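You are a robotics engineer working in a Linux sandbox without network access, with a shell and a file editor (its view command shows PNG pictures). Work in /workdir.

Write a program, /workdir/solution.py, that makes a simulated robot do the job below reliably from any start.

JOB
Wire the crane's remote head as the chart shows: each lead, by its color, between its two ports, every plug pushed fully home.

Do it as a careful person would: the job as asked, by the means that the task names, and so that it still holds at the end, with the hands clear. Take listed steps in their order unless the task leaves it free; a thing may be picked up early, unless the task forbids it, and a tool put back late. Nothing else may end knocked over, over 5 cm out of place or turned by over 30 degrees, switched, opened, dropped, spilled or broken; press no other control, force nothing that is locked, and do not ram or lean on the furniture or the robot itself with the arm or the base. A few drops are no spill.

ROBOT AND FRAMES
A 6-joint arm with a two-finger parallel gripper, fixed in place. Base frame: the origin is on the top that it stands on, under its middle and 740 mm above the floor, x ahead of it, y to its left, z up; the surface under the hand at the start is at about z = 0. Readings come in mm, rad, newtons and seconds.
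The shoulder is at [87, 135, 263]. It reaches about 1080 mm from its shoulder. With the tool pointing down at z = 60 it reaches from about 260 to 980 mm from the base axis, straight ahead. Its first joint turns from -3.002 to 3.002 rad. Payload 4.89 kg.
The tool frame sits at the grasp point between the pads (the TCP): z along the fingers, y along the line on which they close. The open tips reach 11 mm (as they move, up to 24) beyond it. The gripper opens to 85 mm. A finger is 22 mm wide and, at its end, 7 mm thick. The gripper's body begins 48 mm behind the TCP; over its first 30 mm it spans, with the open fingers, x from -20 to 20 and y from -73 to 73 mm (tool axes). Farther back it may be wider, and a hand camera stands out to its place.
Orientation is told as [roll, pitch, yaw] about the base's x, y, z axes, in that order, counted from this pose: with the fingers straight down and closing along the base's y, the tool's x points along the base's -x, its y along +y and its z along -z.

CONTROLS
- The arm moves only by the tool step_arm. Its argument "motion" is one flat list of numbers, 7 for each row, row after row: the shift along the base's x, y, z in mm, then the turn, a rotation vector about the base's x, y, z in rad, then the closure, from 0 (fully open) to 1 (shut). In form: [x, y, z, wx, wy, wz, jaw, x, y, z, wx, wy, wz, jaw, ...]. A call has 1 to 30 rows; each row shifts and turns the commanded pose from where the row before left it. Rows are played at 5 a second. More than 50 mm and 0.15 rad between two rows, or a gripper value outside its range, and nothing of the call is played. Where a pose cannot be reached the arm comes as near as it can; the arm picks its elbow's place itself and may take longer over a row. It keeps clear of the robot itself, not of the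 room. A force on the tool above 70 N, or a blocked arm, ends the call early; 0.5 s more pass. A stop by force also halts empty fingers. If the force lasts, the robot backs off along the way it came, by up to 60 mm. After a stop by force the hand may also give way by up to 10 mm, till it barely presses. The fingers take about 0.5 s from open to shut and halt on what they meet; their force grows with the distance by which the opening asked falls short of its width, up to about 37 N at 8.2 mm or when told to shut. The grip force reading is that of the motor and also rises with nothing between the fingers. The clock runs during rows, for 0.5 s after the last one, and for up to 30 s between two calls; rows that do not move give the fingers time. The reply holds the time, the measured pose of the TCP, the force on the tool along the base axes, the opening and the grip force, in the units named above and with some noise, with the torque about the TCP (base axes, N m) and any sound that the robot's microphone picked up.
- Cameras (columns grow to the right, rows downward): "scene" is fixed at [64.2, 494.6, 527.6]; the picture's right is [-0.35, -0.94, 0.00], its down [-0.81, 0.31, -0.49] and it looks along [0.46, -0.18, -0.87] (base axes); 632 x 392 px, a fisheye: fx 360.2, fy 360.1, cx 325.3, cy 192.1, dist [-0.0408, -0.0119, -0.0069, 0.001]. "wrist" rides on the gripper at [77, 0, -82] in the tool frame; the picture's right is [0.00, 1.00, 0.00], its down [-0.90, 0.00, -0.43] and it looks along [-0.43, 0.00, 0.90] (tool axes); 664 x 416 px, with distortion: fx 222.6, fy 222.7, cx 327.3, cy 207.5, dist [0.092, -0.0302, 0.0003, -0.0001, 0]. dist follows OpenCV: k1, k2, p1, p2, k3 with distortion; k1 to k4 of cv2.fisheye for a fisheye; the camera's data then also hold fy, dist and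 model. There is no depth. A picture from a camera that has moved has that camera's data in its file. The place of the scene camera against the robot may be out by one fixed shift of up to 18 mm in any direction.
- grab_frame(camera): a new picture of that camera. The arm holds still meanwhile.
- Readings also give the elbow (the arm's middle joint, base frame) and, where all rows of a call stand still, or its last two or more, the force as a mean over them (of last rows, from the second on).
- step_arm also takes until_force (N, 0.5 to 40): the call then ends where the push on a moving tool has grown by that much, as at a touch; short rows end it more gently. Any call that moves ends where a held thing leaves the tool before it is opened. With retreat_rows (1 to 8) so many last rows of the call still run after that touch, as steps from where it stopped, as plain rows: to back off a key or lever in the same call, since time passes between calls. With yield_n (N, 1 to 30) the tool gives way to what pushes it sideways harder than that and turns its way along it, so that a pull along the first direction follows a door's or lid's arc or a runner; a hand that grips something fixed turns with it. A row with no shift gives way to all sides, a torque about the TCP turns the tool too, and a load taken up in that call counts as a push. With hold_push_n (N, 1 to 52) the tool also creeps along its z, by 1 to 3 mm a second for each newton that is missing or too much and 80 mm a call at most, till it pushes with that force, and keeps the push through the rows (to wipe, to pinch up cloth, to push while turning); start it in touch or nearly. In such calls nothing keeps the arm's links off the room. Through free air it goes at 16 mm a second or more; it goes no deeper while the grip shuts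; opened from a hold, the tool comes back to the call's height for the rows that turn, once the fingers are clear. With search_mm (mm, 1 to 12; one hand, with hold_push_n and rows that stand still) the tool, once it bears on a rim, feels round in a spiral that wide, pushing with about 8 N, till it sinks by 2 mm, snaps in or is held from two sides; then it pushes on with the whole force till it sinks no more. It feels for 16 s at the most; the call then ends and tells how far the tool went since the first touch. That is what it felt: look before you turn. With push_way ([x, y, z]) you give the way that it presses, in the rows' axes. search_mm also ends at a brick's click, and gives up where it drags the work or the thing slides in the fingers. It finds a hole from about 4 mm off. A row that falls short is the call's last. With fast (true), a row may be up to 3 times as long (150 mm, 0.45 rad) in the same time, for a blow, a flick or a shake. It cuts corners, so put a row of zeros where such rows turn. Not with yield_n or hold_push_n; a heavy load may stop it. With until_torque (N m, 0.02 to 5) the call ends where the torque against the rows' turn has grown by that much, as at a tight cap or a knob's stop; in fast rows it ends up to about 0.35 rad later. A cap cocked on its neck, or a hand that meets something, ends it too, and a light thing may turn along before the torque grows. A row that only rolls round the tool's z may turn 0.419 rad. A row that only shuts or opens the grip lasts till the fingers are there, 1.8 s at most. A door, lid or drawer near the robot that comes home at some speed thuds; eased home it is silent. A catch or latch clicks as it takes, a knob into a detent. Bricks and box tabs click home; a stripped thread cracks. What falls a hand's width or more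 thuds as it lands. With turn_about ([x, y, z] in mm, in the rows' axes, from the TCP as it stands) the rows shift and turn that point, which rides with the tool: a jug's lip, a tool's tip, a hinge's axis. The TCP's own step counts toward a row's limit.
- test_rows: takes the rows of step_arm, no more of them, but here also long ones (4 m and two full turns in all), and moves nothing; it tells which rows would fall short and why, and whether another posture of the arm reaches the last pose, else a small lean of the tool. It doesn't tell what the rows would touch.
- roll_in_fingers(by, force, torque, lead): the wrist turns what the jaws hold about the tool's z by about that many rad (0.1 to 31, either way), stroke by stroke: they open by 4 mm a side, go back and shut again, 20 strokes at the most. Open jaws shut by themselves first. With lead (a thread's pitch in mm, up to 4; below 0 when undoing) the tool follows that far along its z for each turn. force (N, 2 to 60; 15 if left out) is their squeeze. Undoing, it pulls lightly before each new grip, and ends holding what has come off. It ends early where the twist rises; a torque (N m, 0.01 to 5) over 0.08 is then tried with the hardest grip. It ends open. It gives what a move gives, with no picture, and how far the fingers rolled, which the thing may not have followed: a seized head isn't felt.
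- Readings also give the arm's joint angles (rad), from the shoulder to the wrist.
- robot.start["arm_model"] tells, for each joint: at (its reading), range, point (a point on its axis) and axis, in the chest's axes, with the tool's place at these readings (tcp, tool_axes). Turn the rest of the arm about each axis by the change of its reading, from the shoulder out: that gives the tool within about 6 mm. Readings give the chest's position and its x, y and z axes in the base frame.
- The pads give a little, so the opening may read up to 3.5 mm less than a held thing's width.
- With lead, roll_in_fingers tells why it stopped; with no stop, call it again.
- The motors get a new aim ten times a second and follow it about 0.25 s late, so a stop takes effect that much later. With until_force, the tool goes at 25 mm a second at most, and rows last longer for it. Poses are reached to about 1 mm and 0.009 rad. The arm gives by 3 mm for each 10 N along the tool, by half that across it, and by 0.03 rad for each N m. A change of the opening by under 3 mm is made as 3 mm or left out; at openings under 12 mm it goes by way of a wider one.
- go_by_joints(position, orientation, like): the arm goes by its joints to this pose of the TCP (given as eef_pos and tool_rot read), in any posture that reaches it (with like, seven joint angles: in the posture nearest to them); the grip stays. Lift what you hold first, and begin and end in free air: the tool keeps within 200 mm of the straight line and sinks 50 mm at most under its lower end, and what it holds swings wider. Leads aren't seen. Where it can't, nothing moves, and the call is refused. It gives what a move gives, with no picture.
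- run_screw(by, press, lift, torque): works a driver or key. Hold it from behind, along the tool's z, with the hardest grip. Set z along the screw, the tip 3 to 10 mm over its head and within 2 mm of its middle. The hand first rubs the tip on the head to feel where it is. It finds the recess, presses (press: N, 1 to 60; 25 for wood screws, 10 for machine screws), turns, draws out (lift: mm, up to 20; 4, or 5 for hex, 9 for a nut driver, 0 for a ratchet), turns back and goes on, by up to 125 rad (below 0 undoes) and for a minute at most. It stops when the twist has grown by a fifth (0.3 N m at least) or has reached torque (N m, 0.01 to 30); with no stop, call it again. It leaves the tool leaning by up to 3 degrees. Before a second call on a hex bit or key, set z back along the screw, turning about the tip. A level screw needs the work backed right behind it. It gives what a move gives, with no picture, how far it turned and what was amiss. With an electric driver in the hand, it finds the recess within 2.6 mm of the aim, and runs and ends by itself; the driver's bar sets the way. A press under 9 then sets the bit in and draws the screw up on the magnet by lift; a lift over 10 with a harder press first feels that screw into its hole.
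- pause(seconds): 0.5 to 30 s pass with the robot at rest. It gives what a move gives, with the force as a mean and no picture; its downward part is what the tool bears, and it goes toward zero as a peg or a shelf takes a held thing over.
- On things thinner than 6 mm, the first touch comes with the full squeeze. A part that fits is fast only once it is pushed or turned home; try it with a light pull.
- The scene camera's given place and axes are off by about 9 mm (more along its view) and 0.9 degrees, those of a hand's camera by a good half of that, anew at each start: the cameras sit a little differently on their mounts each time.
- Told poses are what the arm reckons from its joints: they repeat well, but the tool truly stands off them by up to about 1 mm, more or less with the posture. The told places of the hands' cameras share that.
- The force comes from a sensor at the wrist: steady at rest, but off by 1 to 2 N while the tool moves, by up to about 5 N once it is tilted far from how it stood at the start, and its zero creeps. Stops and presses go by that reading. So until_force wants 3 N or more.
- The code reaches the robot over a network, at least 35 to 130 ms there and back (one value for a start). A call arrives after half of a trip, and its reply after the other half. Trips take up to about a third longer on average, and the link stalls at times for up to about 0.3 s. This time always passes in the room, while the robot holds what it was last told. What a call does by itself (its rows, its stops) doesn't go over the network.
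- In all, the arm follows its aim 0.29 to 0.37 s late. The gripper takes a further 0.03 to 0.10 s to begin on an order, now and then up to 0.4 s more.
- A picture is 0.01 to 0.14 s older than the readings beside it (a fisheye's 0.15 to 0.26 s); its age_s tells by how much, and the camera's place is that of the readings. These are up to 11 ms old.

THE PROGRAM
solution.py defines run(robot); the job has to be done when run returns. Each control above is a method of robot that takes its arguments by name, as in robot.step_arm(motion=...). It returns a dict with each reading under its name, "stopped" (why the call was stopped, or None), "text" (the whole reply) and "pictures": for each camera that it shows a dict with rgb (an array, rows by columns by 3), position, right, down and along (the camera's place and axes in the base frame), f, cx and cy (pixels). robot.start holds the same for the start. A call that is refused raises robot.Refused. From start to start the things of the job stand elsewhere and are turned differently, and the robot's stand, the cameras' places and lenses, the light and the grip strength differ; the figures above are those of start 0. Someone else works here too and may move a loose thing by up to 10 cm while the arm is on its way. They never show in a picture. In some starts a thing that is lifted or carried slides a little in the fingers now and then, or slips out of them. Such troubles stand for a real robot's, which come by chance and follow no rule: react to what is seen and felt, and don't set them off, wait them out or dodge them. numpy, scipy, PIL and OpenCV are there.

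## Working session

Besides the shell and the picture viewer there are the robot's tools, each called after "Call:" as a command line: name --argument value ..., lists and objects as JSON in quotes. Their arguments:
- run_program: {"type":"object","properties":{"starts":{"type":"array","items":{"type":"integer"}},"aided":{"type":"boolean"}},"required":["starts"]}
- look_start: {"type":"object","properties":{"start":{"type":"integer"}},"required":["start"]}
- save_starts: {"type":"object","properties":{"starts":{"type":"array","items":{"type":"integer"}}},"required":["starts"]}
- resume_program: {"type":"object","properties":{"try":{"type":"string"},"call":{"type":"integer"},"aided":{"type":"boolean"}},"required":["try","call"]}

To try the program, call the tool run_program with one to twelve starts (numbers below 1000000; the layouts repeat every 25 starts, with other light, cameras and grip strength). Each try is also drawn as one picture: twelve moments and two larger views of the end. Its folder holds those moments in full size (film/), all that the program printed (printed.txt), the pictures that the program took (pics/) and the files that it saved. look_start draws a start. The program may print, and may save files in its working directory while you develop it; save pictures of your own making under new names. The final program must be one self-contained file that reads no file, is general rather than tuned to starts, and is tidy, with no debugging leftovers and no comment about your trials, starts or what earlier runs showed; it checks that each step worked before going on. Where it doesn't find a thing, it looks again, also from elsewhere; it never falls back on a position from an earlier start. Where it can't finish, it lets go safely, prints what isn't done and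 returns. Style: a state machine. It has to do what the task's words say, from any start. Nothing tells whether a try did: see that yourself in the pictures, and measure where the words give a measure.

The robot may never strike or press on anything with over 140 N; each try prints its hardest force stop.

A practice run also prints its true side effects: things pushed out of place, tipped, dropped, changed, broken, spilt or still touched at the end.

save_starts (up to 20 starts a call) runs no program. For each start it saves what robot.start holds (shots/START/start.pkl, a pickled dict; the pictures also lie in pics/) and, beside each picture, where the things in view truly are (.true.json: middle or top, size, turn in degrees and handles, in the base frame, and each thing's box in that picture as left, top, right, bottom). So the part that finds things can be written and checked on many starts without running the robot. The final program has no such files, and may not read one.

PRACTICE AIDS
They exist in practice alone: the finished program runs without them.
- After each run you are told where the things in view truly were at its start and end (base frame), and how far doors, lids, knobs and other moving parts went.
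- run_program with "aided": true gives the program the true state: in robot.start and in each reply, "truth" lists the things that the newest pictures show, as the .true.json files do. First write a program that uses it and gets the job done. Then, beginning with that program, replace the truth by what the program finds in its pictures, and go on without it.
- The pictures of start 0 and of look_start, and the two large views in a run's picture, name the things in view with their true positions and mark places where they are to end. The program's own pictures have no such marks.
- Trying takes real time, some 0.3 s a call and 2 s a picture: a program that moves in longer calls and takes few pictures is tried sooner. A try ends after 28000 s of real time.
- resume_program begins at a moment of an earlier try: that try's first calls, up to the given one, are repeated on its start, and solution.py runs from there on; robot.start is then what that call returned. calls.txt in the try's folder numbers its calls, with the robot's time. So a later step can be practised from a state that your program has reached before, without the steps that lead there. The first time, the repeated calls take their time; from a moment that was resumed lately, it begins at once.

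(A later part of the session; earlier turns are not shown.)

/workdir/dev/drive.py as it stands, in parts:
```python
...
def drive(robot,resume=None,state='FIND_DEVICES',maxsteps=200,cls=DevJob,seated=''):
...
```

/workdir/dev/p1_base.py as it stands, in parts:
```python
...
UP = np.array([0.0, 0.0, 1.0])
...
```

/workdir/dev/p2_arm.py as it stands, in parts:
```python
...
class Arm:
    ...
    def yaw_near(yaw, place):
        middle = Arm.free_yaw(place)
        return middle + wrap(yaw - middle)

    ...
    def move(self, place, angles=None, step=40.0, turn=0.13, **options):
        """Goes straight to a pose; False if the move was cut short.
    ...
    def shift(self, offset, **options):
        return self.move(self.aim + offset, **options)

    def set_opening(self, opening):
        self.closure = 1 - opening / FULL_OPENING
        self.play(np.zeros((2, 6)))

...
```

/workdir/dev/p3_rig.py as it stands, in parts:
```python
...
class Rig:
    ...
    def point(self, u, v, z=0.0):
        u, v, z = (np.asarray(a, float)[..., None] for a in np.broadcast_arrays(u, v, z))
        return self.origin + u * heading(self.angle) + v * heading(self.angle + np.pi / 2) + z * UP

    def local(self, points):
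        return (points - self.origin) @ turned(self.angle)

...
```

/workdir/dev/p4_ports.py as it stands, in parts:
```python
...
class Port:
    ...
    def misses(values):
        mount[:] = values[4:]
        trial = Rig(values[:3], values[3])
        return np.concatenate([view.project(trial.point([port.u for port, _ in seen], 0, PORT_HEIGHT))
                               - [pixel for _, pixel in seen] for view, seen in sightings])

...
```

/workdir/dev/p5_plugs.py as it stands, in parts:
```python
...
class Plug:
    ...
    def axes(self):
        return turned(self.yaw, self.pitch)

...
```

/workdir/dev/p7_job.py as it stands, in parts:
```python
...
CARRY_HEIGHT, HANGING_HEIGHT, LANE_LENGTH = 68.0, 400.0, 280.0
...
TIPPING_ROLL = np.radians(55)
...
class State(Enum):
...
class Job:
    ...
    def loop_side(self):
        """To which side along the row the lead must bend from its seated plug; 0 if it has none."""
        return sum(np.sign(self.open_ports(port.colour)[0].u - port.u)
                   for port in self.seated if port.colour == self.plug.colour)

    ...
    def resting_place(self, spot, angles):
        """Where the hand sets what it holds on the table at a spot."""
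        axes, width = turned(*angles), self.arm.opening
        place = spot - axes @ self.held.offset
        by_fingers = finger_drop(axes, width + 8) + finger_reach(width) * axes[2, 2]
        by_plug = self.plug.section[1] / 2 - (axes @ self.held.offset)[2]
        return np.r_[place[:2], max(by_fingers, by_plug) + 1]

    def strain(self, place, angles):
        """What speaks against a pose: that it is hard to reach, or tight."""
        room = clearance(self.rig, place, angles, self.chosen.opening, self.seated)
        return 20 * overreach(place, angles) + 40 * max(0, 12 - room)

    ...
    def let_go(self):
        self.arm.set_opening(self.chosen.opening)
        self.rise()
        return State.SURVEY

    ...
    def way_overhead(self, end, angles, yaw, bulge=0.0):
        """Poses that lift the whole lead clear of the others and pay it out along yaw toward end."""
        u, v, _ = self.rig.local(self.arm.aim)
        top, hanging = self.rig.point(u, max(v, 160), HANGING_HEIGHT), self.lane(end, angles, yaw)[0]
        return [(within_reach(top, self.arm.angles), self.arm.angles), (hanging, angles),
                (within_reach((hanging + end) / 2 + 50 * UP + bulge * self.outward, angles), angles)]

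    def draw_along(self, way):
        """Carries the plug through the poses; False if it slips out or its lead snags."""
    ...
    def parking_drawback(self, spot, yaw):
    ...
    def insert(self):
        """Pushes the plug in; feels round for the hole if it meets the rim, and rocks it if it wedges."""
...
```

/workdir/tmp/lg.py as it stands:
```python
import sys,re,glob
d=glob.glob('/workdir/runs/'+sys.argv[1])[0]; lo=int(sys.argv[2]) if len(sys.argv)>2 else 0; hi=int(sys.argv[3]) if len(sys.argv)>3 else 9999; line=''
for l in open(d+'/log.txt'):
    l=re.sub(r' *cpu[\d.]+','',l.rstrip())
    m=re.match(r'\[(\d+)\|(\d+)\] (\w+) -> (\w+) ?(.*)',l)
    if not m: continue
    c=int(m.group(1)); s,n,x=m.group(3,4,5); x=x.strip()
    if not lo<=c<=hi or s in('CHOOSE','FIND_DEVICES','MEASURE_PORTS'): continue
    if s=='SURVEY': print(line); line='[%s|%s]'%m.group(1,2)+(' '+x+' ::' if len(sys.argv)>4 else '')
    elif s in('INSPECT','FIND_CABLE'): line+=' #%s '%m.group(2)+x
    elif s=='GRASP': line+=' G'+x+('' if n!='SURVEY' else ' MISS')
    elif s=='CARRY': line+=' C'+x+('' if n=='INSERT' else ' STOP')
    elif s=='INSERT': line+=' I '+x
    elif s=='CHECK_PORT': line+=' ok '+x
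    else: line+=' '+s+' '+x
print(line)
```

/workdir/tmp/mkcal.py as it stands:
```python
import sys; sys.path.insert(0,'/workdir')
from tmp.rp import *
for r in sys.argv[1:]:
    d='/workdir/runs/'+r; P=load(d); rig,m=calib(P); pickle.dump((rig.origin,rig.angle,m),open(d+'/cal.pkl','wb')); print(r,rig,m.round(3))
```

Call:
run_program --starts '[500,501,502,503,504,505,506,507,508,509,518,524]'

```text
start 500: the program ran to its end; ended at 753 s after 477 calls; force stops 0; side effects: none; picture: runs/072_start500/film.png
truly, at the start (base frame, mm): red lead middle [781.0, 295.0, 3.0]; red plug middle [678.0, 345.0, 7.0], turned 77.0 degrees; red plug middle [666.0, 295.0, 7.0], turned 77.0 degrees; green lead middle [726.0, 425.0, 3.0]; green plug middle [598.0, 457.0, 7.0], turned 88.0 degrees; green plug middle [596.0, 405.0, 7.0], turned 88.0 degrees; blue lead middle [379.0, 549.0, 3.0]; blue plug middle [500.0, 499.0, 7.0], turned -124.0 degrees; blue plug middle [471.0, 456.0, 7.0], turned -124.0 degrees; white lead middle [336.0, 317.0, 3.0]; white plug middle [447.0, 347.0, 7.0], turned -89.0 degrees; white plug middle [449.0, 295.0, 7.0], turned -89.0 degrees
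truly, at the end (base frame, mm): red lead middle [747.0, 348.0, 29.0]; red plug middle [700.0, 241.0, 40.0], turned -180.0 degrees; red plug middle [805.0, 241.0, 40.0], turned 0.0 degrees; green lead middle [564.0, 362.0, 20.0]; green plug middle [485.0, 239.0, 40.0], turned 180.0 degrees; green plug middle [640.0, 239.0, 40.0], turned -180.0 degrees; blue lead middle [502.0, 362.0, 21.0]; blue plug middle [580.0, 239.0, 40.0], turned -180.0 degrees; blue plug middle [425.0, 240.0, 40.0], turned 180.0 degrees; white lead middle [310.0, 348.0, 20.0]; white plug middle [365.0, 242.0, 40.0], turned -180.0 degrees; white plug middle [250.0, 242.0, 40.0], turned 180.0 degrees
All eight plugs are home.

start 501: the program ran to its end; ended at 919 s after 558 calls; force stops 0; side effects: none; picture: runs/072_start501/film.png
truly, at the start (base frame, mm): red lead middle [246.0, -721.0, 3.0]; red plug middle [238.0, -606.0, 7.0], turned 17.0 degrees; red plug middle [188.0, -622.0, 7.0], turned 17.0 degrees; green lead middle [394.0, -791.0, 3.0]; green plug middle [392.0, -659.0, 7.0], turned 12.0 degrees; green plug middle [341.0, -670.0, 7.0], turned 12.0 degrees; blue lead middle [323.0, -379.0, 3.0]; blue plug middle [301.0, -508.0, 7.0], turned 159.0 degrees; blue plug middle [253.0, -490.0, 7.0], turned 159.0 degrees; white lead middle [335.0, -470.0, 10.0]; white plug middle [349.0, -583.0, 7.0], turned 169.0 degrees; white plug middle [298.0, -573.0, 7.0], turned 169.0 degrees
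truly, at the end (base frame, mm): red lead middle [250.0, -803.0, 22.0]; red plug middle [141.0, -750.0, 40.0], turned 90.0 degrees; red plug middle [141.0, -855.0, 40.0], turned 90.0 degrees; green lead middle [262.0, -614.0, 20.0]; green plug middle [140.0, -535.0, 39.0], turned 90.0 degrees; green plug middle [139.0, -690.0, 40.0], turned 90.0 degrees; blue lead middle [260.0, -555.0, 25.0]; blue plug middle [139.0, -630.0, 40.0], turned -90.0 degrees; blue plug middle [140.0, -475.0, 40.0], turned 90.0 degrees; white lead middle [246.0, -348.0, 26.0]; white plug middle [141.0, -415.0, 40.0], turned 90.0 degrees; white plug middle [141.0, -300.0, 40.0], turned 90.0 degrees
All eight plugs are home.

start 502: the program ran to its end; ended at 765 s after 499 calls; force stops 0; side effects: none; picture: runs/072_start502/film.png
truly, at the start (base frame, mm): red lead middle [761.0, 302.0, 4.0]; red plug middle [663.0, 362.0, 7.0], turned 72.0 degrees; red plug middle [646.0, 313.0, 7.0], turned 71.0 degrees; green lead middle [650.0, 358.0, 3.0]; green plug middle [538.0, 428.0, 7.0], turned 69.0 degrees; green plug middle [520.0, 380.0, 7.0], turned 69.0 degrees; blue lead middle [312.0, 393.0, 4.0]; blue plug middle [427.0, 451.0, 7.0], turned -77.0 degrees; blue plug middle [445.0, 401.0, 7.0], turned -73.0 degrees; white lead middle [271.0, 357.0, 4.0]; white plug middle [382.0, 320.0, 7.0], turned -117.0 degrees; white plug middle [352.0, 281.0, 7.0], turned -120.0 degrees
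truly, at the end (base frame, mm): red lead middle [752.0, 350.0, 22.0]; red plug middle [700.0, 241.0, 40.0], turned -180.0 degrees; red plug middle [805.0, 241.0, 40.0], turned -180.0 degrees; green lead middle [561.0, 361.0, 18.0]; green plug middle [485.0, 239.0, 40.0], turned -180.0 degrees; green plug middle [640.0, 239.0, 40.0], turned -180.0 degrees; blue lead middle [512.0, 297.0, 23.0]; blue plug middle [425.0, 239.0, 40.0], turned 180.0 degrees; blue plug middle [580.0, 239.0, 40.0], turned 180.0 degrees; white lead middle [312.0, 349.0, 21.0]; white plug middle [365.0, 242.0, 40.0], turned -180.0 degrees; white plug middle [250.0, 241.0, 40.0], turned 180.0 degrees
All eight plugs are home.

start 503: the program ran to its end; ended at 849 s after 532 calls; force stops 0; side effects: none; picture: runs/072_start503/film.png
truly, at the start (base frame, mm): red lead middle [758.0, -333.0, 3.0]; red plug middle [711.0, -228.0, 7.0], turned 37.0 degrees; red plug middle [669.0, -259.0, 7.0], turned 37.0 degrees; green lead middle [620.0, -215.0, 3.0]; green plug middle [559.0, -164.0, 7.0], turned 15.0 degrees; green plug middle [509.0, -177.0, 7.0], turned 15.0 degrees; blue lead middle [462.0, 38.0, 3.0]; blue plug middle [587.0, -2.0, 7.0], turned -119.0 degrees; blue plug middle [562.0, -47.0, 7.0], turned -119.0 degrees; white lead middle [552.0, -58.0, 3.0]; white plug middle [657.0, -97.0, 7.0], turned -157.0 degrees; white plug middle [609.0, -117.0, 7.0], turned -157.0 degrees
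truly, at the end (base frame, mm): red lead middle [744.0, -320.0, 21.0]; red plug middle [630.0, -360.0, 40.0], turned 135.0 degrees; red plug middle [705.0, -434.0, 40.0], turned 135.0 degrees; green lead middle [585.0, -163.0, 20.0]; green plug middle [477.0, -209.0, 40.0], turned 135.0 degrees; green plug middle [587.0, -319.0, 40.0], turned 135.0 degrees; blue lead middle [575.0, -134.0, 20.0]; blue plug middle [544.0, -276.0, 40.0], turned 135.0 degrees; blue plug middle [435.0, -167.0, 40.0], turned 135.0 degrees; white lead middle [436.0, -42.0, 30.0]; white plug middle [312.0, -41.0, 40.0], turned -45.0 degrees; white plug middle [393.0, -123.0, 40.0], turned 135.0 degrees
All eight plugs are home.

start 504: the program ran to its end; ended at 833 s after 531 calls; force stops 0; side effects: none; picture: runs/072_start504/film.png
truly, at the start (base frame, mm): red lead middle [827.0, 310.0, 3.0]; red plug middle [735.0, 379.0, 7.0], turned 66.0 degrees; red plug middle [714.0, 331.0, 7.0], turned 66.0 degrees; green lead middle [711.0, 384.0, 3.0]; green plug middle [582.0, 410.0, 7.0], turned 90.0 degrees; green plug middle [582.0, 358.0, 7.0], turned 90.0 degrees; blue lead middle [261.0, 356.0, 3.0]; blue plug middle [389.0, 387.0, 7.0], turned -88.0 degrees; blue plug middle [391.0, 335.0, 7.0], turned -88.0 degrees; white lead middle [400.0, 334.0, 3.0]; white plug middle [514.0, 349.0, 7.0], turned -96.0 degrees; white plug middle [509.0, 298.0, 7.0], turned -95.0 degrees
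truly, at the end (base frame, mm): red lead middle [752.0, 350.0, 22.0]; red plug middle [700.0, 241.0, 40.0], turned -180.0 degrees; red plug middle [805.0, 241.0, 40.0], turned -180.0 degrees; green lead middle [565.0, 362.0, 19.0]; green plug middle [485.0, 240.0, 40.0], turned 180.0 degrees; green plug middle [640.0, 240.0, 40.0], turned -180.0 degrees; blue lead middle [502.0, 362.0, 25.0]; blue plug middle [425.0, 239.0, 40.0], turned 0.0 degrees; blue plug middle [580.0, 240.0, 40.0], turned 0.0 degrees; white lead middle [308.0, 349.0, 21.0]; white plug middle [365.0, 242.0, 40.0], turned -180.0 degrees; white plug middle [250.0, 242.0, 40.0], turned 180.0 degrees
All eight plugs are home.

start 505: the program ran to its end; ended at 1473 s after 941 calls; force stops 0; side effects: none; picture: runs/072_start505/film.png
truly, at the start (base frame, mm): red lead middle [679.0, 344.0, 4.0]; red plug middle [563.0, 357.0, 7.0], turned 95.0 degrees; red plug middle [571.0, 306.0, 7.0], turned 96.0 degrees; green lead middle [671.0, 359.0, 4.0]; green plug middle [581.0, 452.0, 7.0], turned 61.0 degrees; green plug middle [549.0, 409.0, 7.0], turned 53.0 degrees; blue lead middle [252.0, 334.0, 3.0]; blue plug middle [341.0, 430.0, 7.0], turned -54.0 degrees; blue plug middle [371.0, 388.0, 7.0], turned -54.0 degrees; white lead middle [347.0, 342.0, 4.0]; white plug middle [462.0, 363.0, 7.0], turned -98.0 degrees; white plug middle [455.0, 312.0, 7.0], turned -98.0 degrees; wiring chart middle [520.0, -19.0, 183.0], turned 180.0 degrees
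truly, at the end (base frame, mm): red lead middle [752.0, 350.0, 22.0]; green lead middle [565.0, 362.0, 20.0]; green plug middle [485.0, 240.0, 40.0], turned -180.0 degrees; green plug middle [640.0, 239.0, 40.0], turned -180.0 degrees; blue lead middle [520.0, 353.0, 34.0]; blue plug middle [425.0, 239.0, 40.0], turned 180.0 degrees; blue plug middle [580.0, 239.0, 40.0], turned 0.0 degrees; white lead middle [302.0, 349.0, 23.0]; white plug middle [365.0, 241.0, 40.0], turned -180.0 degrees; white plug middle [250.0, 242.0, 40.0], turned -180.0 degrees
All eight plugs are home.

start 506: the program ran to its end; ended at 731 s after 497 calls; force stops 0; side effects: none; picture: runs/072_start506/film.png
truly, at the start (base frame, mm): red lead middle [823.0, -366.0, 3.0]; red plug middle [720.0, -315.0, 7.0], turned 77.0 degrees; red plug middle [708.0, -365.0, 7.0], turned 77.0 degrees; green lead middle [603.0, -272.0, 3.0]; green plug middle [565.0, -152.0, 7.0], turned 20.0 degrees; green plug middle [516.0, -170.0, 7.0], turned 20.0 degrees; blue lead middle [547.0, 113.0, 3.0]; blue plug middle [612.0, -1.0, 7.0], turned -162.0 degrees; blue plug middle [563.0, -17.0, 7.0], turned -162.0 degrees; white lead middle [411.0, 11.0, 3.0]; white plug middle [507.0, -53.0, 7.0], turned -137.0 degrees; white plug middle [469.0, -88.0, 7.0], turned -137.0 degrees; wiring chart middle [319.0, -416.0, 183.0], turned 135.0 degrees
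truly, at the end (base frame, mm): red lead middle [744.0, -320.0, 22.0]; red plug middle [630.0, -360.0, 40.0], turned 135.0 degrees; red plug middle [704.0, -434.0, 40.0], turned 135.0 degrees; green lead middle [612.0, -172.0, 20.0]; green plug middle [477.0, -209.0, 40.0], turned 135.0 degrees; green plug middle [586.0, -318.0, 40.0], turned 135.0 degrees; blue lead middle [575.0, -134.0, 21.0]; blue plug middle [544.0, -276.0, 40.0], turned 135.0 degrees; blue plug middle [434.0, -167.0, 40.0], turned 135.0 degrees; white lead middle [429.0, -6.0, 22.0]; white plug middle [393.0, -123.0, 40.0], turned 135.0 degrees; white plug middle [312.0, -42.0, 40.0], turned 135.0 degrees
All eight plugs are home.

start 507: the program ran to its end; ended at 719 s after 464 calls; force stops 0; side effects: none; picture: runs/072_start507/film.png
truly, at the start (base frame, mm): red lead middle [328.0, -823.0, 4.0]; red plug middle [376.0, -717.0, 7.0], turned -15.0 degrees; red plug middle [328.0, -710.0, 7.0], turned -13.0 degrees; green lead middle [370.0, -813.0, 4.0]; green plug middle [472.0, -736.0, 7.0], turned -39.0 degrees; green plug middle [436.0, -695.0, 7.0], turned -37.0 degrees; blue lead middle [461.0, -383.0, 3.0]; blue plug middle [403.0, -501.0, 7.0], turned 142.0 degrees; blue plug middle [362.0, -469.0, 7.0], turned 142.0 degrees; white lead middle [296.0, -454.0, 3.0]; white plug middle [351.0, -555.0, 7.0], turned -165.0 degrees; white plug middle [301.0, -569.0, 7.0], turned -165.0 degrees; wiring chart middle [-19.0, -570.0, 183.0], turned 90.0 degrees
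truly, at the end (base frame, mm): red lead middle [348.0, -797.0, 29.0]; red plug middle [241.0, -750.0, 40.0], turned 90.0 degrees; red plug middle [241.0, -855.0, 40.0], turned -90.0 degrees; green lead middle [360.0, -620.0, 19.0]; green plug middle [239.0, -535.0, 40.0], turned 90.0 degrees; green plug middle [240.0, -690.0, 40.0], turned 90.0 degrees; blue lead middle [362.0, -552.0, 21.0]; blue plug middle [239.0, -630.0, 40.0], turned 90.0 degrees; blue plug middle [240.0, -475.0, 40.0], turned 90.0 degrees; white lead middle [349.0, -357.0, 22.0]; white plug middle [242.0, -415.0, 40.0], turned 90.0 degrees; white plug middle [242.0, -300.0, 40.0], turned 90.0 degrees
All eight plugs are home.

start 508: the program ran to its end; ended at 784 s after 516 calls; force stops 0; side effects: none; picture: runs/072_start508/film.png
truly, at the start (base frame, mm): red lead middle [385.0, -827.0, 3.0]; red plug middle [364.0, -714.0, 7.0], turned 23.0 degrees; red plug middle [317.0, -734.0, 7.0], turned 23.0 degrees; green lead middle [275.0, -685.0, 5.0]; green plug middle [340.0, -577.0, 7.0], turned -28.0 degrees; green plug middle [294.0, -553.0, 7.0], turned -28.0 degrees; blue lead middle [405.0, -417.0, 4.0]; blue plug middle [499.0, -508.0, 7.0], turned -145.0 degrees; blue plug middle [457.0, -538.0, 7.0], turned -146.0 degrees; white lead middle [356.0, -378.0, 4.0]; white plug middle [345.0, -492.0, 7.0], turned 163.0 degrees; white plug middle [296.0, -475.0, 7.0], turned 161.0 degrees; wiring chart middle [-23.0, -585.0, 183.0], turned 90.0 degrees
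truly, at the end (base frame, mm): red lead middle [350.0, -802.0, 22.0]; red plug middle [241.0, -750.0, 40.0], turned 90.0 degrees; red plug middle [241.0, -855.0, 40.0], turned 90.0 degrees; green lead middle [362.0, -610.0, 20.0]; green plug middle [239.0, -535.0, 40.0], turned 90.0 degrees; green plug middle [239.0, -690.0, 40.0], turned 90.0 degrees; blue lead middle [362.0, -551.0, 21.0]; blue plug middle [239.0, -630.0, 40.0], turned 90.0 degrees; blue plug middle [239.0, -475.0, 40.0], turned 90.0 degrees; white lead middle [348.0, -358.0, 20.0]; white plug middle [241.0, -415.0, 40.0], turned 90.0 degrees; white plug middle [241.0, -300.0, 40.0], turned 90.0 degrees
All eight plugs are home.

start 509: the program ran to its end; ended at 784 s after 503 calls; force stops 0; side effects: none; picture: runs/072_start509/film.png
truly, at the start (base frame, mm): red plug middle [316.0, -756.0, 6.0], turned -37.0 degrees; green lead middle [369.0, -769.0, 3.0]; green plug middle [461.0, -675.0, 7.0], turned -33.0 degrees; green plug middle [418.0, -647.0, 7.0], turned -33.0 degrees; blue lead middle [395.0, -439.0, 3.0]; blue plug middle [334.0, -504.0, 7.0], turned 170.0 degrees; blue plug middle [283.0, -495.0, 7.0], turned 170.0 degrees; white lead middle [358.0, -318.0, 3.0]; white plug middle [357.0, -433.0, 6.0], turned 166.0 degrees; white plug middle [306.0, -421.0, 6.0], turned 166.0 degrees
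truly, at the end (base frame, mm): red lead middle [345.0, -783.0, 27.0]; green lead middle [361.0, -616.0, 19.0]; green plug middle [238.0, -535.0, 40.0], turned 90.0 degrees; green plug middle [239.0, -690.0, 40.0], turned 90.0 degrees; blue lead middle [265.0, -589.0, 26.0]; blue plug middle [239.0, -630.0, 40.0], turned 90.0 degrees; blue plug middle [238.0, -475.0, 40.0], turned 90.0 degrees; white lead middle [348.0, -357.0, 22.0]; white plug middle [240.0, -415.0, 40.0], turned 90.0 degrees; white plug middle [240.0, -300.0, 40.0], turned 90.0 degrees
All eight plugs are home.

start 518: the program ran to its end; ended at 723 s after 488 calls; force stops 0; side effects: none; picture: runs/072_start518/film.png
truly, at the start (base frame, mm): red lead middle [787.0, -411.0, 3.0]; red plug middle [708.0, -327.0, 7.0], turned 56.0 degrees; red plug middle [679.0, -370.0, 7.0], turned 56.0 degrees; green lead middle [846.0, -283.0, 3.0]; green plug middle [784.0, -167.0, 7.0], turned 39.0 degrees; green plug middle [744.0, -200.0, 7.0], turned 39.0 degrees; blue lead middle [668.0, 53.0, 3.0]; blue plug middle [722.0, -67.0, 7.0], turned -167.0 degrees; blue plug middle [672.0, -79.0, 7.0], turned -167.0 degrees; white lead middle [508.0, -57.0, 3.0]; white plug middle [616.0, -96.0, 7.0], turned -123.0 degrees; white plug middle [588.0, -140.0, 7.0], turned -123.0 degrees
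truly, at the end (base frame, mm): red lead middle [745.0, -321.0, 22.0]; red plug middle [704.0, -434.0, 40.0], turned 135.0 degrees; green lead middle [620.0, -179.0, 20.0]; green plug middle [477.0, -209.0, 40.0], turned 135.0 degrees; green plug middle [586.0, -318.0, 40.0], turned 135.0 degrees; blue lead middle [575.0, -134.0, 20.0]; blue plug middle [544.0, -276.0, 40.0], turned 135.0 degrees; blue plug middle [434.0, -166.0, 40.0], turned 135.0 degrees; white lead middle [429.0, -6.0, 22.0]; white plug middle [394.0, -123.0, 40.0], turned 135.0 degrees; white plug middle [312.0, -41.0, 40.0], turned 135.0 degrees
All eight plugs are home.

start 524: the program ran to its end; ended at 800 s after 515 calls; force stops 0; side effects: none; picture: runs/072_start524/film.png
truly, at the start (base frame, mm): red lead middle [819.0, -398.0, 3.0]; red plug middle [733.0, -321.0, 7.0], turned 61.0 degrees; red plug middle [708.0, -367.0, 7.0], turned 61.0 degrees; green lead middle [836.0, -256.0, 3.0]; green plug middle [775.0, -140.0, 7.0], turned 39.0 degrees; green plug middle [734.0, -172.0, 7.0], turned 39.0 degrees; blue lead middle [533.0, 15.0, 3.0]; blue plug middle [637.0, -66.0, 7.0], turned -139.0 degrees; blue plug middle [598.0, -99.0, 7.0], turned -139.0 degrees; white lead middle [495.0, -65.0, 3.0]; white plug middle [573.0, -149.0, 7.0], turned -151.0 degrees; white plug middle [528.0, -175.0, 7.0], turned -151.0 degrees; wiring chart middle [331.0, -431.0, 183.0], turned 135.0 degrees
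truly, at the end (base frame, mm): red lead middle [744.0, -321.0, 22.0]; red plug middle [630.0, -360.0, 40.0], turned 135.0 degrees; green lead middle [619.0, -178.0, 21.0]; green plug middle [477.0, -209.0, 40.0], turned 135.0 degrees; green plug middle [586.0, -318.0, 40.0], turned 135.0 degrees; blue lead middle [575.0, -134.0, 20.0]; blue plug middle [544.0, -276.0, 40.0], turned 135.0 degrees; blue plug middle [434.0, -166.0, 40.0], turned 135.0 degrees; white lead middle [429.0, -6.0, 22.0]; white plug middle [393.0, -123.0, 40.0], turned 135.0 degrees; white plug middle [312.0, -42.0, 40.0], turned 135.0 degrees
All eight plugs are home.
```

```bash
cd /workdir && python tmp/mkcal.py 072_start505 && python tmp/seq.py 072_start505
```

```text
072_start505 Rig(origin=array([6.39272812e+02, 2.30284346e+02, 1.25024668e-01]), angle=np.float64(5.6686377195947564e-05)) [ 7.274e+00 -5.500e-01 -4.065e+00  7.000e-03  3.000e-03 -2.000e-03]

S16[35].. c19(-2,160). P21(26,52) c22(-60,75). P24(95,78)
S25[74].. c28(26,228)... P32(-10,78)
S33[111].. c36(-343,189)....
S41[140].. c44(-157,367).......
S52[169].. c55(-148,317)... g59(-289,253)
S60[195].. c63(-175,296)... g67(-348,181)
S68[226].. c71(-226,204)... g75(-193,92) P76(-320,79)
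S77[267].. c80(-75,156) P81(-124,63) c82(-175,132) g83(-179,133) P84(-205,79)
S85[306].. c88(24,241).... P93(-70,79)
S94[347].. c97(55,279)... P101(-84,78)
S102[386].... c107(-265,373)... g111(-141,291)
S112[419].. c115(-340,349)... g119(-161,240)
S120[449].... c125(-285,448).....
S131[471]... c135(-397,436)...
S139[500].... c144(-285,410)...... g151(-154,410)
S152[540]... c156(-254,408)......
S163[562] c164(-267,386)....
S169[587].. c172(-290,346)....
S177[616].. c180(-317,320).....
S186[647].. c189(-318,297).....
S195[665]..... c201(-309,305).....
S207[703].. c210(-237,339)....
S215[729].. c218(-262,342)... g222(-203,252)
S223[758].. c226(-286,296).... P231(-144,78)
S232[801].. c235(-462,334).. g238(-372,277) P239(-130,78)........
```

```bash
cd /workdir && python tmp/seq.py 072_start505 t 94,102,112,120,131,139,152,169,177,186,195,207,215,223,232
```

```text
(no output)
```

View /workdir/tmp/g.png

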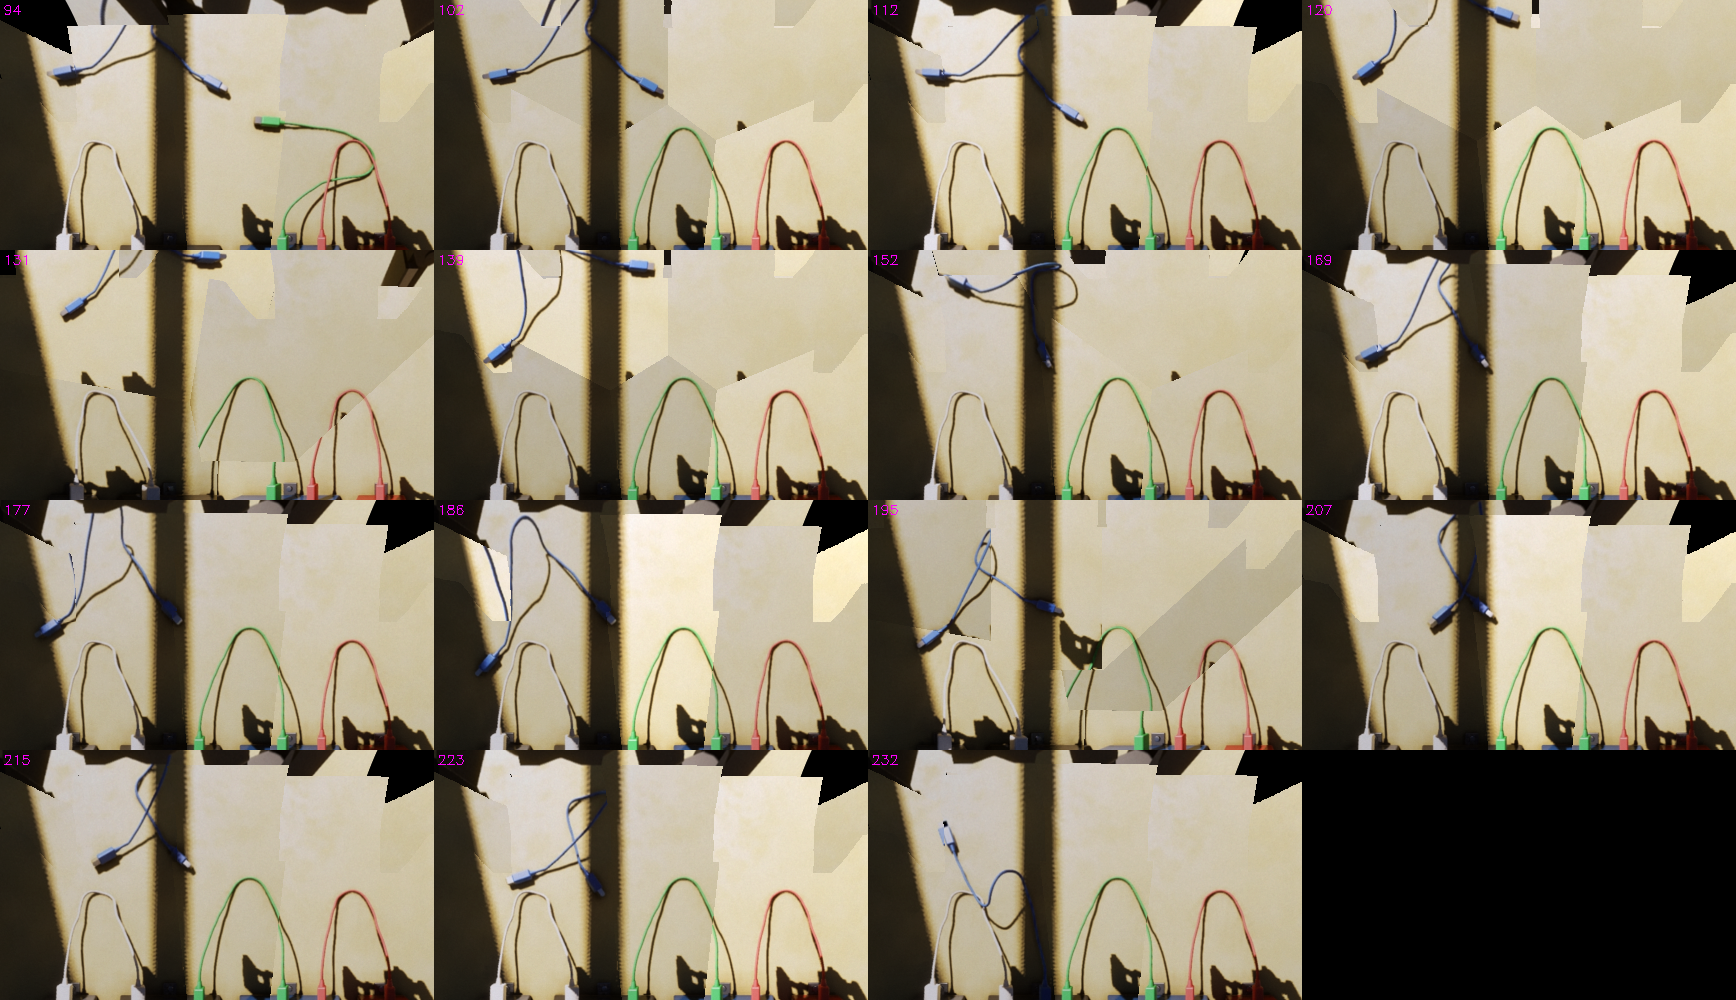

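```bash
cd /workdir && python tmp/seq.py 072_start505 t 33,41,52,60,68,77,85,94 && cp tmp/g.png tmp/g1.png && python tmp/seq.py 072_start505 p 48,51,56,59,64,67,108,110,116 && awk '$1>=140 && $1<=226' runs/072_start505/calls.txt | awk '{printf "%s:%s%s ",$1,int($2),substr($4,1,1)}'
```

```text
140:239g 141:241s 142:241g 143:243s 144:243g 145:247s 146:247g 147:248s 148:248g 149:250s 150:250g 151:251s 152:251g 153:254s 154:254g 155:255s 156:256g 157:257s 158:257g 159:258t 160:259s 161:262s 162:262g 163:263s 164:265s 165:266s 166:268s 167:269s 168:272s 169:272g 170:274s 171:274g 172:276s 173:276g 174:280s 175:280g 176:282s 177:282g 178:284s 179:284g 180:285s 181:285g 182:286t 183:287s 184:289s 185:289g 186:290s 187:292s 188:294s 189:295s 190:299s 191:301s 192:302s 193:304s 194:306s 195:306g 196:308s 197:308g 198:310s 199:310g 200:315s 201:315g 202:317s 203:317g 204:319s 205:319g 206:320s 207:320g 208:321t 209:322s 210:324s 211:324g 212:325s 213:327s 214:329s 215:331s 216:344s 217:350s 218:356s 219:358s 220:367s 221:379s 222:382s 223:383s 224:385s 225:388s 226:389g 
```

View /workdir/tmp/g1.png

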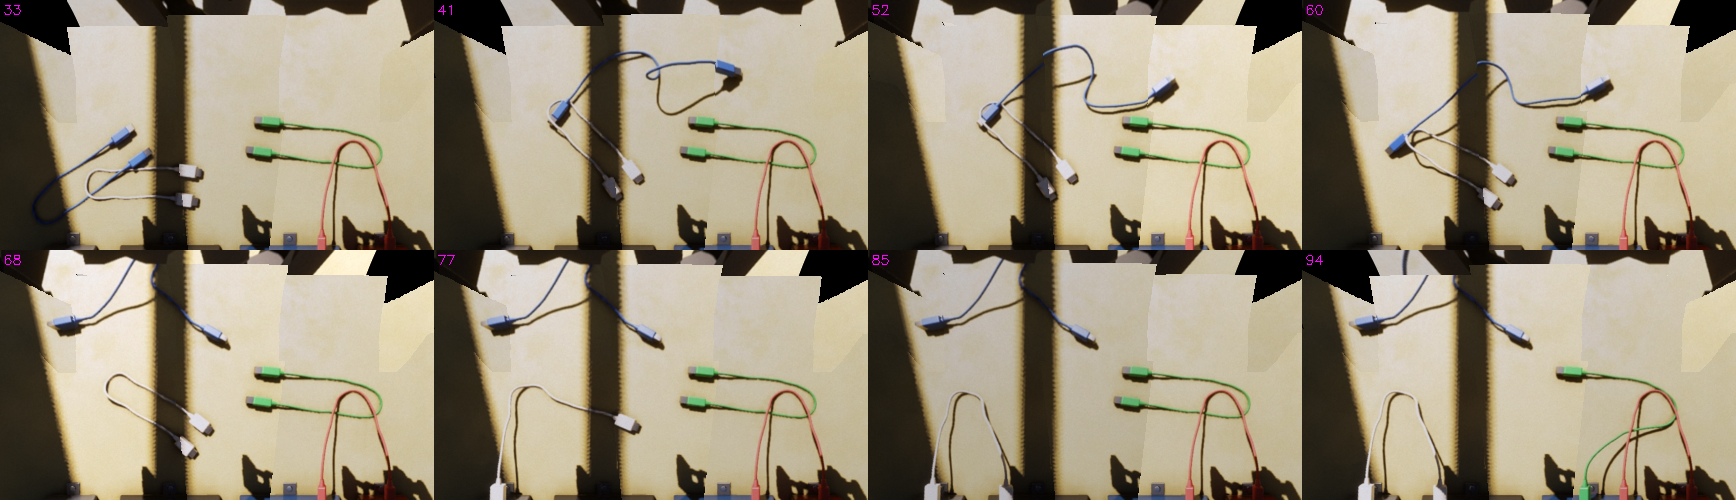

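View /workdir/tmp/g.png

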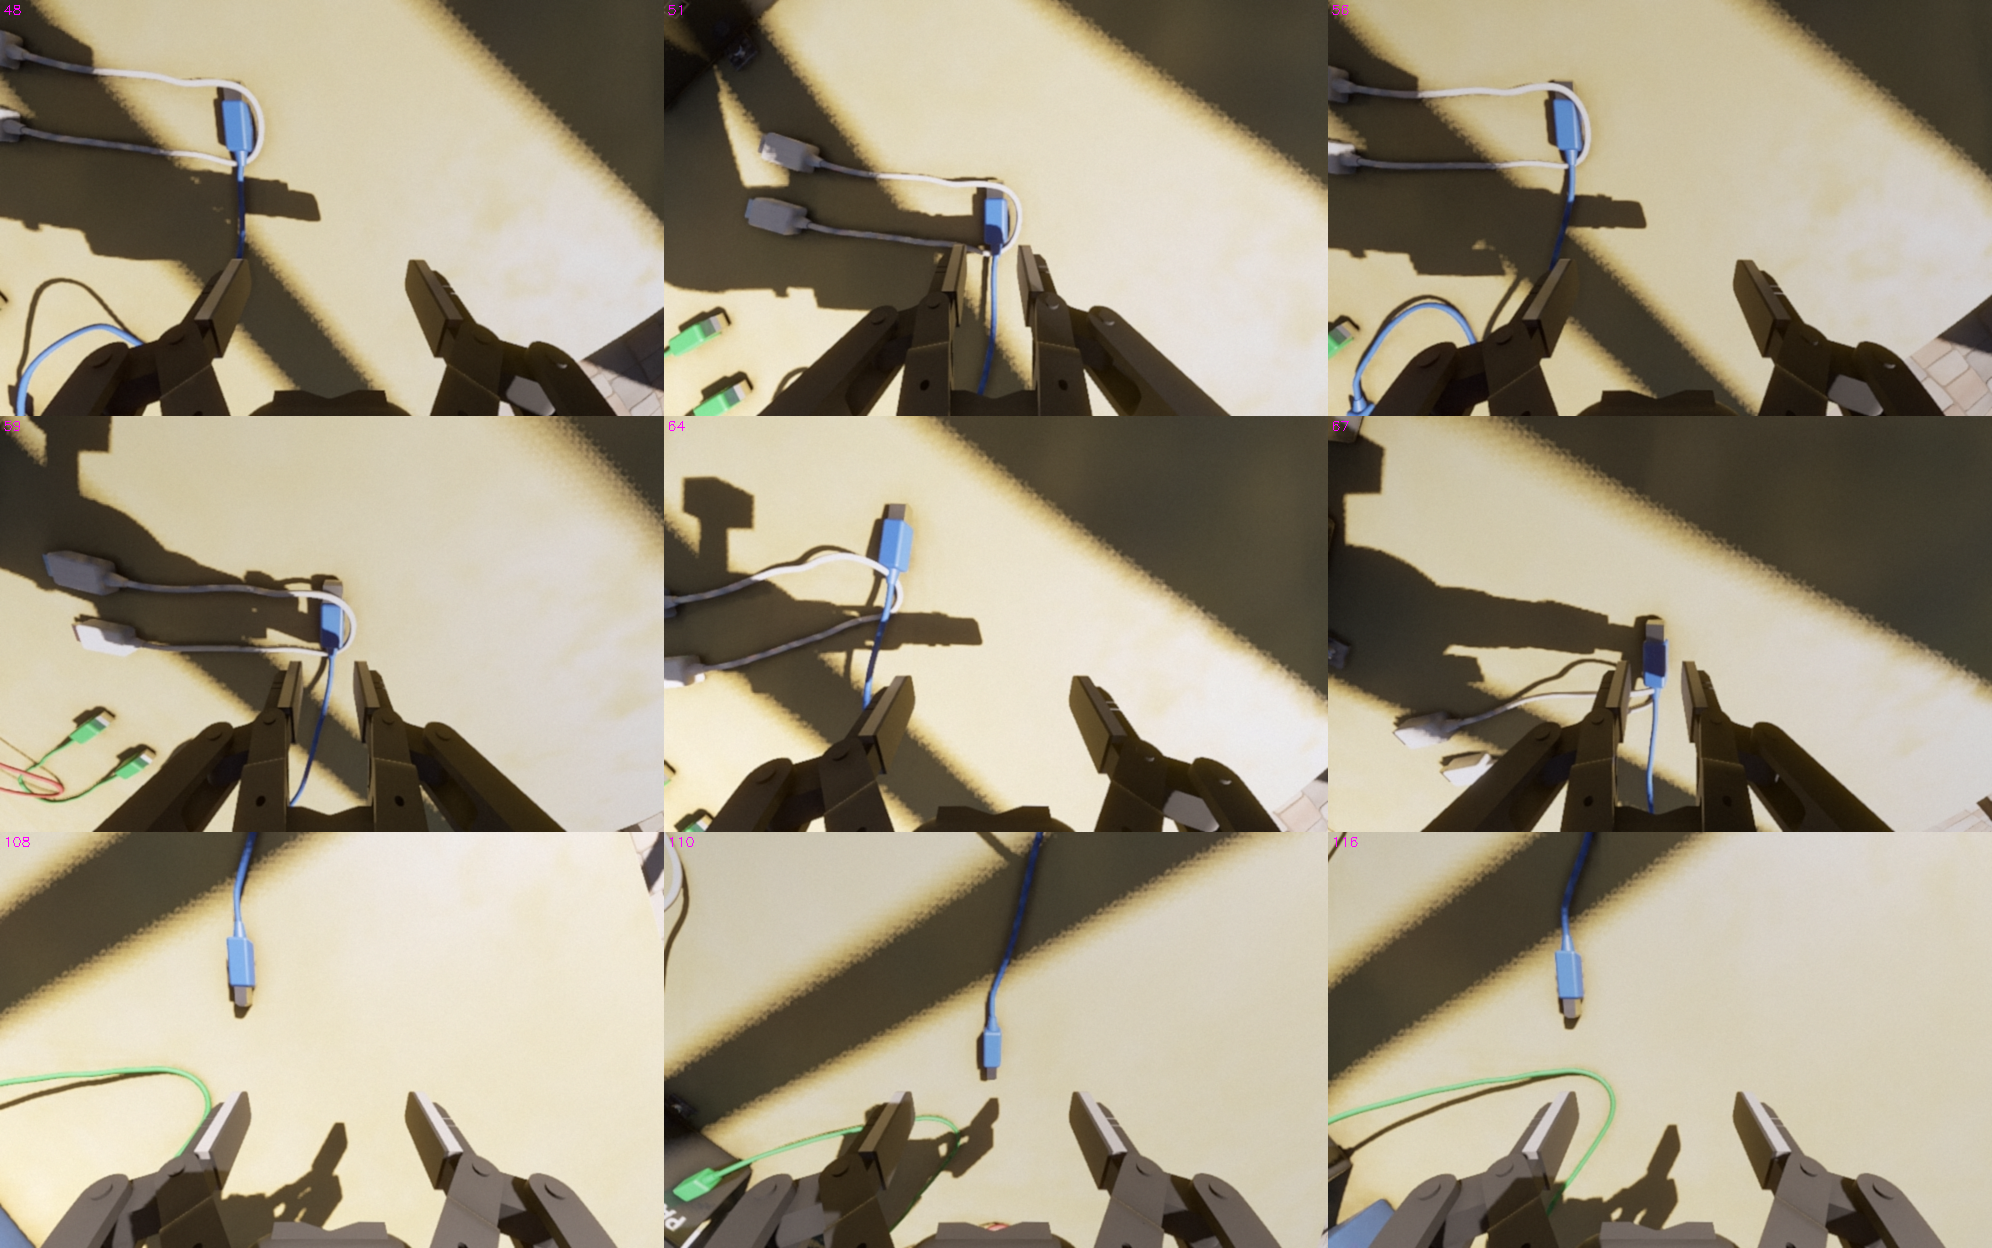

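```bash
cd /workdir && cat > tmp/var1.py <<'E'
from dev.drive import *
class V1(DevJob):
    roll=None
    def parking_pose(s,spot,yaw):
        angles=(s.arm.yaw_near(yaw+s.held.yaw-s.plug.yaw,spot),s.held.lean,s.held.roll if s.roll is None else s.roll)
        return s.resting_place(spot,angles),angles
    def tip(s):
        if s.loop_side(): return super().tip()
        arm,rig=s.arm,s.rig; c=s.plug.colour
        count=s.tries['tips',c,0]; s.tries['tips',c,0]+=1
        if count%2==1: s.snagged^={c}
        s.roll=(-1)**count*np.sign(np.cos(s.held.yaw-s.plug.yaw))*TIPPING_ROLL
        options=[(rig.point(u,v),rig.inward+np.radians(t)) for u,v,t in product(range(-450,151,50),(270,310,350),(-105,-90,-75,75,90,105))]
        spot,yaw=min(options,key=lambda o:s.parking_drawback(*o))
        place,angles=s.parking_pose(spot,yaw); s.notes.append('rpark%s r%+d st%.0f'%(fmt(rig.local(spot)[:2],0),np.sign(s.roll),s.strain(place,angles))); s.roll=None
        s.misses[s.chosen.kind]-=1
        sn=c in s.snagged
        arm.shift((CARRY_HEIGHT-s.plug.centre[2])*UP,step=15)
        ok=s.draw_along(s.way_overhead(place,angles,yaw,110)+[(place+25*UP,angles)])
        if sn: s.snagged.add(c)
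        if not ok: s.notes.append('FAILED'); return State.PUT_BACK
        arm.move(place,step=4,until_force=6)
        arm.set_opening(arm.opening+8); arm.shift(35*arm.axes[:,2],step=5)
        return s.let_go()
    def step(s,state):
        n=super().step(state)
        return State.END if n.name=='PRESS_HOME' else n
E
cat > solution.py <<'E'
import sys; sys.path.insert(0,"/workdir")
from tmp.var1 import *
def run(robot):
    drive(robot,resume=('072_start505',384),state='SURVEY',maxsteps=60,seated='rwg',cls=V1)
E
awk '$1>=378 && $1<=390' runs/072_start505/calls.txt | tr '\n' ';'
```

```text
378 613.0 s step_arm;379 614.3 s step_arm;380 615.4 s step_arm;381 616.7 s step_arm;382 618.3 s step_arm;383 619.8 s step_arm;384 619.8 s grab_frame;385 621.8 s step_arm;386 621.9 s grab_frame;387 623.8 s step_arm;388 623.9 s grab_frame;389 625.8 s step_arm;390 625.9 s grab_frame;
```

Call:
resume_program --try "072_start505" --call 384

```text
start 505: the program ran to its end; ended at 931 s after 181 calls; force stops 0; side effects: none; picture: runs/073_start505/film.png
truly, at the start (base frame, mm): red lead middle [679.0, 344.0, 4.0]; red plug middle [563.0, 357.0, 7.0], turned 95.0 degrees; red plug middle [571.0, 306.0, 7.0], turned 96.0 degrees; green lead middle [671.0, 359.0, 4.0]; green plug middle [581.0, 452.0, 7.0], turned 61.0 degrees; green plug middle [549.0, 409.0, 7.0], turned 53.0 degrees; blue lead middle [252.0, 334.0, 3.0]; blue plug middle [341.0, 430.0, 7.0], turned -54.0 degrees; blue plug middle [371.0, 388.0, 7.0], turned -54.0 degrees; white lead middle [347.0, 342.0, 4.0]; white plug middle [462.0, 363.0, 7.0], turned -98.0 degrees; white plug middle [455.0, 312.0, 7.0], turned -98.0 degrees; wiring chart middle [520.0, -19.0, 183.0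], turned 180.0 degrees
truly, at the end (base frame, mm): red lead middle [752.0, 350.0, 22.0]; red plug middle [700.0, 241.0, 40.0], turned 180.0 degrees; green lead middle [563.0, 362.0, 20.0]; green plug middle [485.0, 240.0, 40.0], turned 180.0 degrees; green plug middle [640.0, 240.0, 40.0], turned -180.0 degrees; blue lead middle [515.0, 358.0, 21.0]; blue plug middle [425.0, 239.0, 40.0], turned 0.0 degrees; blue plug middle [580.0, 239.0, 40.0], turned 0.0 degrees; white lead middle [302.0, 350.0, 22.0]; white plug middle [365.0, 242.0, 40.0], turned -180.0 degrees; white plug middle [250.0, 243.0, 39.0], turned 179.0 degrees; wiring chart middle [520.0, -19.0, 183.0], turned 180.0 degrees
b:tip rock b:noins B B | 8 {}
```

```bash
cd /workdir && python tmp/lg.py 073_start505 && sed -i 's/,384)/,538)/' solution.py && awk '$1>=535 && $1<=541 || $1>=612 && $1<=617 || $1>=699 && $1<=704 || $1>=445 && $1<=450' runs/072_start505/calls.txt | tr '\n' ';'
```

```text
[384|0] #8 B(-137,289,7) h62 m0.83 >-60 {L0 b4 op30 sw-62 f0 c120} Gw13.9 TIP rpark(100,350) r+1 st0 lane(-171,262)>(100,334)
[425|12] #17 B(101,342,7) h99 m0.82 p-4 >-60 {L0 r7 b4 op30 sw-99 f46 c132} Gw15.1 C I 11.3:6 9.8:9(4,-5) 9.6:16 9.7:23(3,-4) r9.7 r9.6 r8.8 r9.6 r9.8 r9.5 r8.8 r9.2 r9.7 r9.4 r8.8 r9.5 PUT_DOWN to(28,167) TIP
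[480|21] #27 B(29,169,7) h17 m0.86 >-60 {L20 b2 op30 sw-17 f0 c105} Gw14.8 C I 0.4:12S ok 
[524|32] #36 B(-216,316,7) h-119 m0.84 >-215 {FL-33 b0 op30 sw119 f0 c87} Gw15.1 C I 1.2:14 ok 
[565|41]
445 716.6 s step_arm;446 718.0 s step_arm;447 719.5 s step_arm;448 725.6 s step_arm;449 725.7 s grab_frame;450 727.7 s step_arm;535 846.4 s step_arm;536 848.9 s step_arm;537 850.1 s step_arm;538 851.6 s step_arm;539 858.1 s step_arm;540 858.1 s grab_frame;541 860.1 s step_arm;612 964.9 s step_arm;613 966.2 s step_arm;614 968.0 s step_arm;615 972.7 s step_arm;616 972.8 s grab_frame;617 974.7 s step_arm;699 1091.2 s step_arm;700 1092.5 s step_arm;701 1094.2 s step_arm;702 1098.5 s step_arm;703 1098.6 s grab_frame;704 1100.5 s step_arm;
```

Call:
resume_program --try "072_start505" --call 538

```text
start 505: the program ran to its end; ended at 1181 s after 158 calls; force stops 0; side effects: none; picture: runs/074_start505/film.png
truly, at the start (base frame, mm): red lead middle [679.0, 344.0, 4.0]; red plug middle [563.0, 357.0, 7.0], turned 95.0 degrees; red plug middle [571.0, 306.0, 7.0], turned 96.0 degrees; green lead middle [671.0, 359.0, 4.0]; green plug middle [581.0, 452.0, 7.0], turned 61.0 degrees; green plug middle [549.0, 409.0, 7.0], turned 53.0 degrees; blue lead middle [252.0, 334.0, 3.0]; blue plug middle [341.0, 430.0, 7.0], turned -54.0 degrees; blue plug middle [371.0, 388.0, 7.0], turned -54.0 degrees; white lead middle [347.0, 342.0, 4.0]; white plug middle [462.0, 363.0, 7.0], turned -98.0 degrees; white plug middle [455.0, 312.0, 7.0], turned -98.0 degrees; wiring chart middle [520.0, -19.0, 183.0], turned 180.0 degrees
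truly, at the end (base frame, mm): red lead middle [752.0, 350.0, 22.0]; red plug middle [700.0, 241.0, 40.0], turned 180.0 degrees; green lead middle [565.0, 362.0, 20.0]; green plug middle [485.0, 240.0, 40.0], turned 180.0 degrees; green plug middle [640.0, 240.0, 40.0], turned -180.0 degrees; blue lead middle [505.0, 353.0, 34.0]; blue plug middle [580.0, 240.0, 40.0], turned 180.0 degrees; blue plug middle [425.0, 240.0, 41.0], turned 0.0 degrees; white lead middle [302.0, 350.0, 22.0]; white plug middle [365.0, 242.0, 40.0], turned -180.0 degrees; white plug middle [250.0, 243.0, 39.0], turned 179.0 degrees; wiring chart middle [520.0, -19.0, 183.0], turned 180.0 degrees
b:tip b:tip B^ B | 8 {}
```

```bash
cd /workdir && python tmp/lg.py 074_start505 && sed -i 's/,538)/,614)/' solution.py
```

```text
[538|0] #6 B(-393,331,7) h-52 m0.81 >-215 {FL-33 b0 op30 sw52 f0 c179} Gw13.9 TIP rpark(-450,270) r-1 st0 lane(-199,179)>(-437,288)
[575|10] #15 B(-445,256,10) h-80 m0.81 p1 >-215 {FL-33 b0 op30 sw80 f0 c125} Gw13.9 TIP rpark(-250,310) r+1 st0 lane(-538,328)>(-258,328)
[613|19] #23 B(-252,317,7) h60 m0.84 >-60 HIGH {L0 b4 op30 sw-60 f0 c148} Gw15.1 Clane(-200,333)>(-60,90) I 0.5:11S ok 
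[656|28] #31 B(-270,321,8) h-148 m0.84 p6 >-215 {FL-33 b0 op30 sw148 f0 c19} Gw14.8 C I 1.4:14S ok 
[696|36]
```

Call:
resume_program --try "072_start505" --call 614

```text
start 505: the program ran to its end; ended at 1403 s after 206 calls; force stops 0; side effects: none; picture: runs/075_start505/film.png
truly, at the start (base frame, mm): red lead middle [679.0, 344.0, 4.0]; red plug middle [563.0, 357.0, 7.0], turned 95.0 degrees; red plug middle [571.0, 306.0, 7.0], turned 96.0 degrees; green lead middle [671.0, 359.0, 4.0]; green plug middle [581.0, 452.0, 7.0], turned 61.0 degrees; green plug middle [549.0, 409.0, 7.0], turned 53.0 degrees; blue lead middle [252.0, 334.0, 3.0]; blue plug middle [341.0, 430.0, 7.0], turned -54.0 degrees; blue plug middle [371.0, 388.0, 7.0], turned -54.0 degrees; white lead middle [347.0, 342.0, 4.0]; white plug middle [462.0, 363.0, 7.0], turned -98.0 degrees; white plug middle [455.0, 312.0, 7.0], turned -98.0 degrees; wiring chart middle [520.0, -19.0, 183.0], turned 180.0 degrees
truly, at the end (base frame, mm): red lead middle [752.0, 350.0, 22.0]; red plug middle [700.0, 241.0, 40.0], turned 180.0 degrees; green lead middle [565.0, 362.0, 20.0]; green plug middle [485.0, 240.0, 40.0], turned 180.0 degrees; green plug middle [640.0, 240.0, 40.0], turned -180.0 degrees; blue lead middle [507.0, 340.0, 23.0]; blue plug middle [580.0, 240.0, 40.0], turned 0.0 degrees; blue plug middle [425.0, 240.0, 40.0], turned 0.0 degrees; white lead middle [302.0, 350.0, 22.0]; white plug middle [365.0, 242.0, 40.0], turned -180.0 degrees; white plug middle [250.0, 243.0, 39.0], turned 179.0 degrees; wiring chart middle [520.0, -19.0, 183.0], turned 180.0 degrees
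b:tip b:tip b:tip rock B^ B | 8 {}
```

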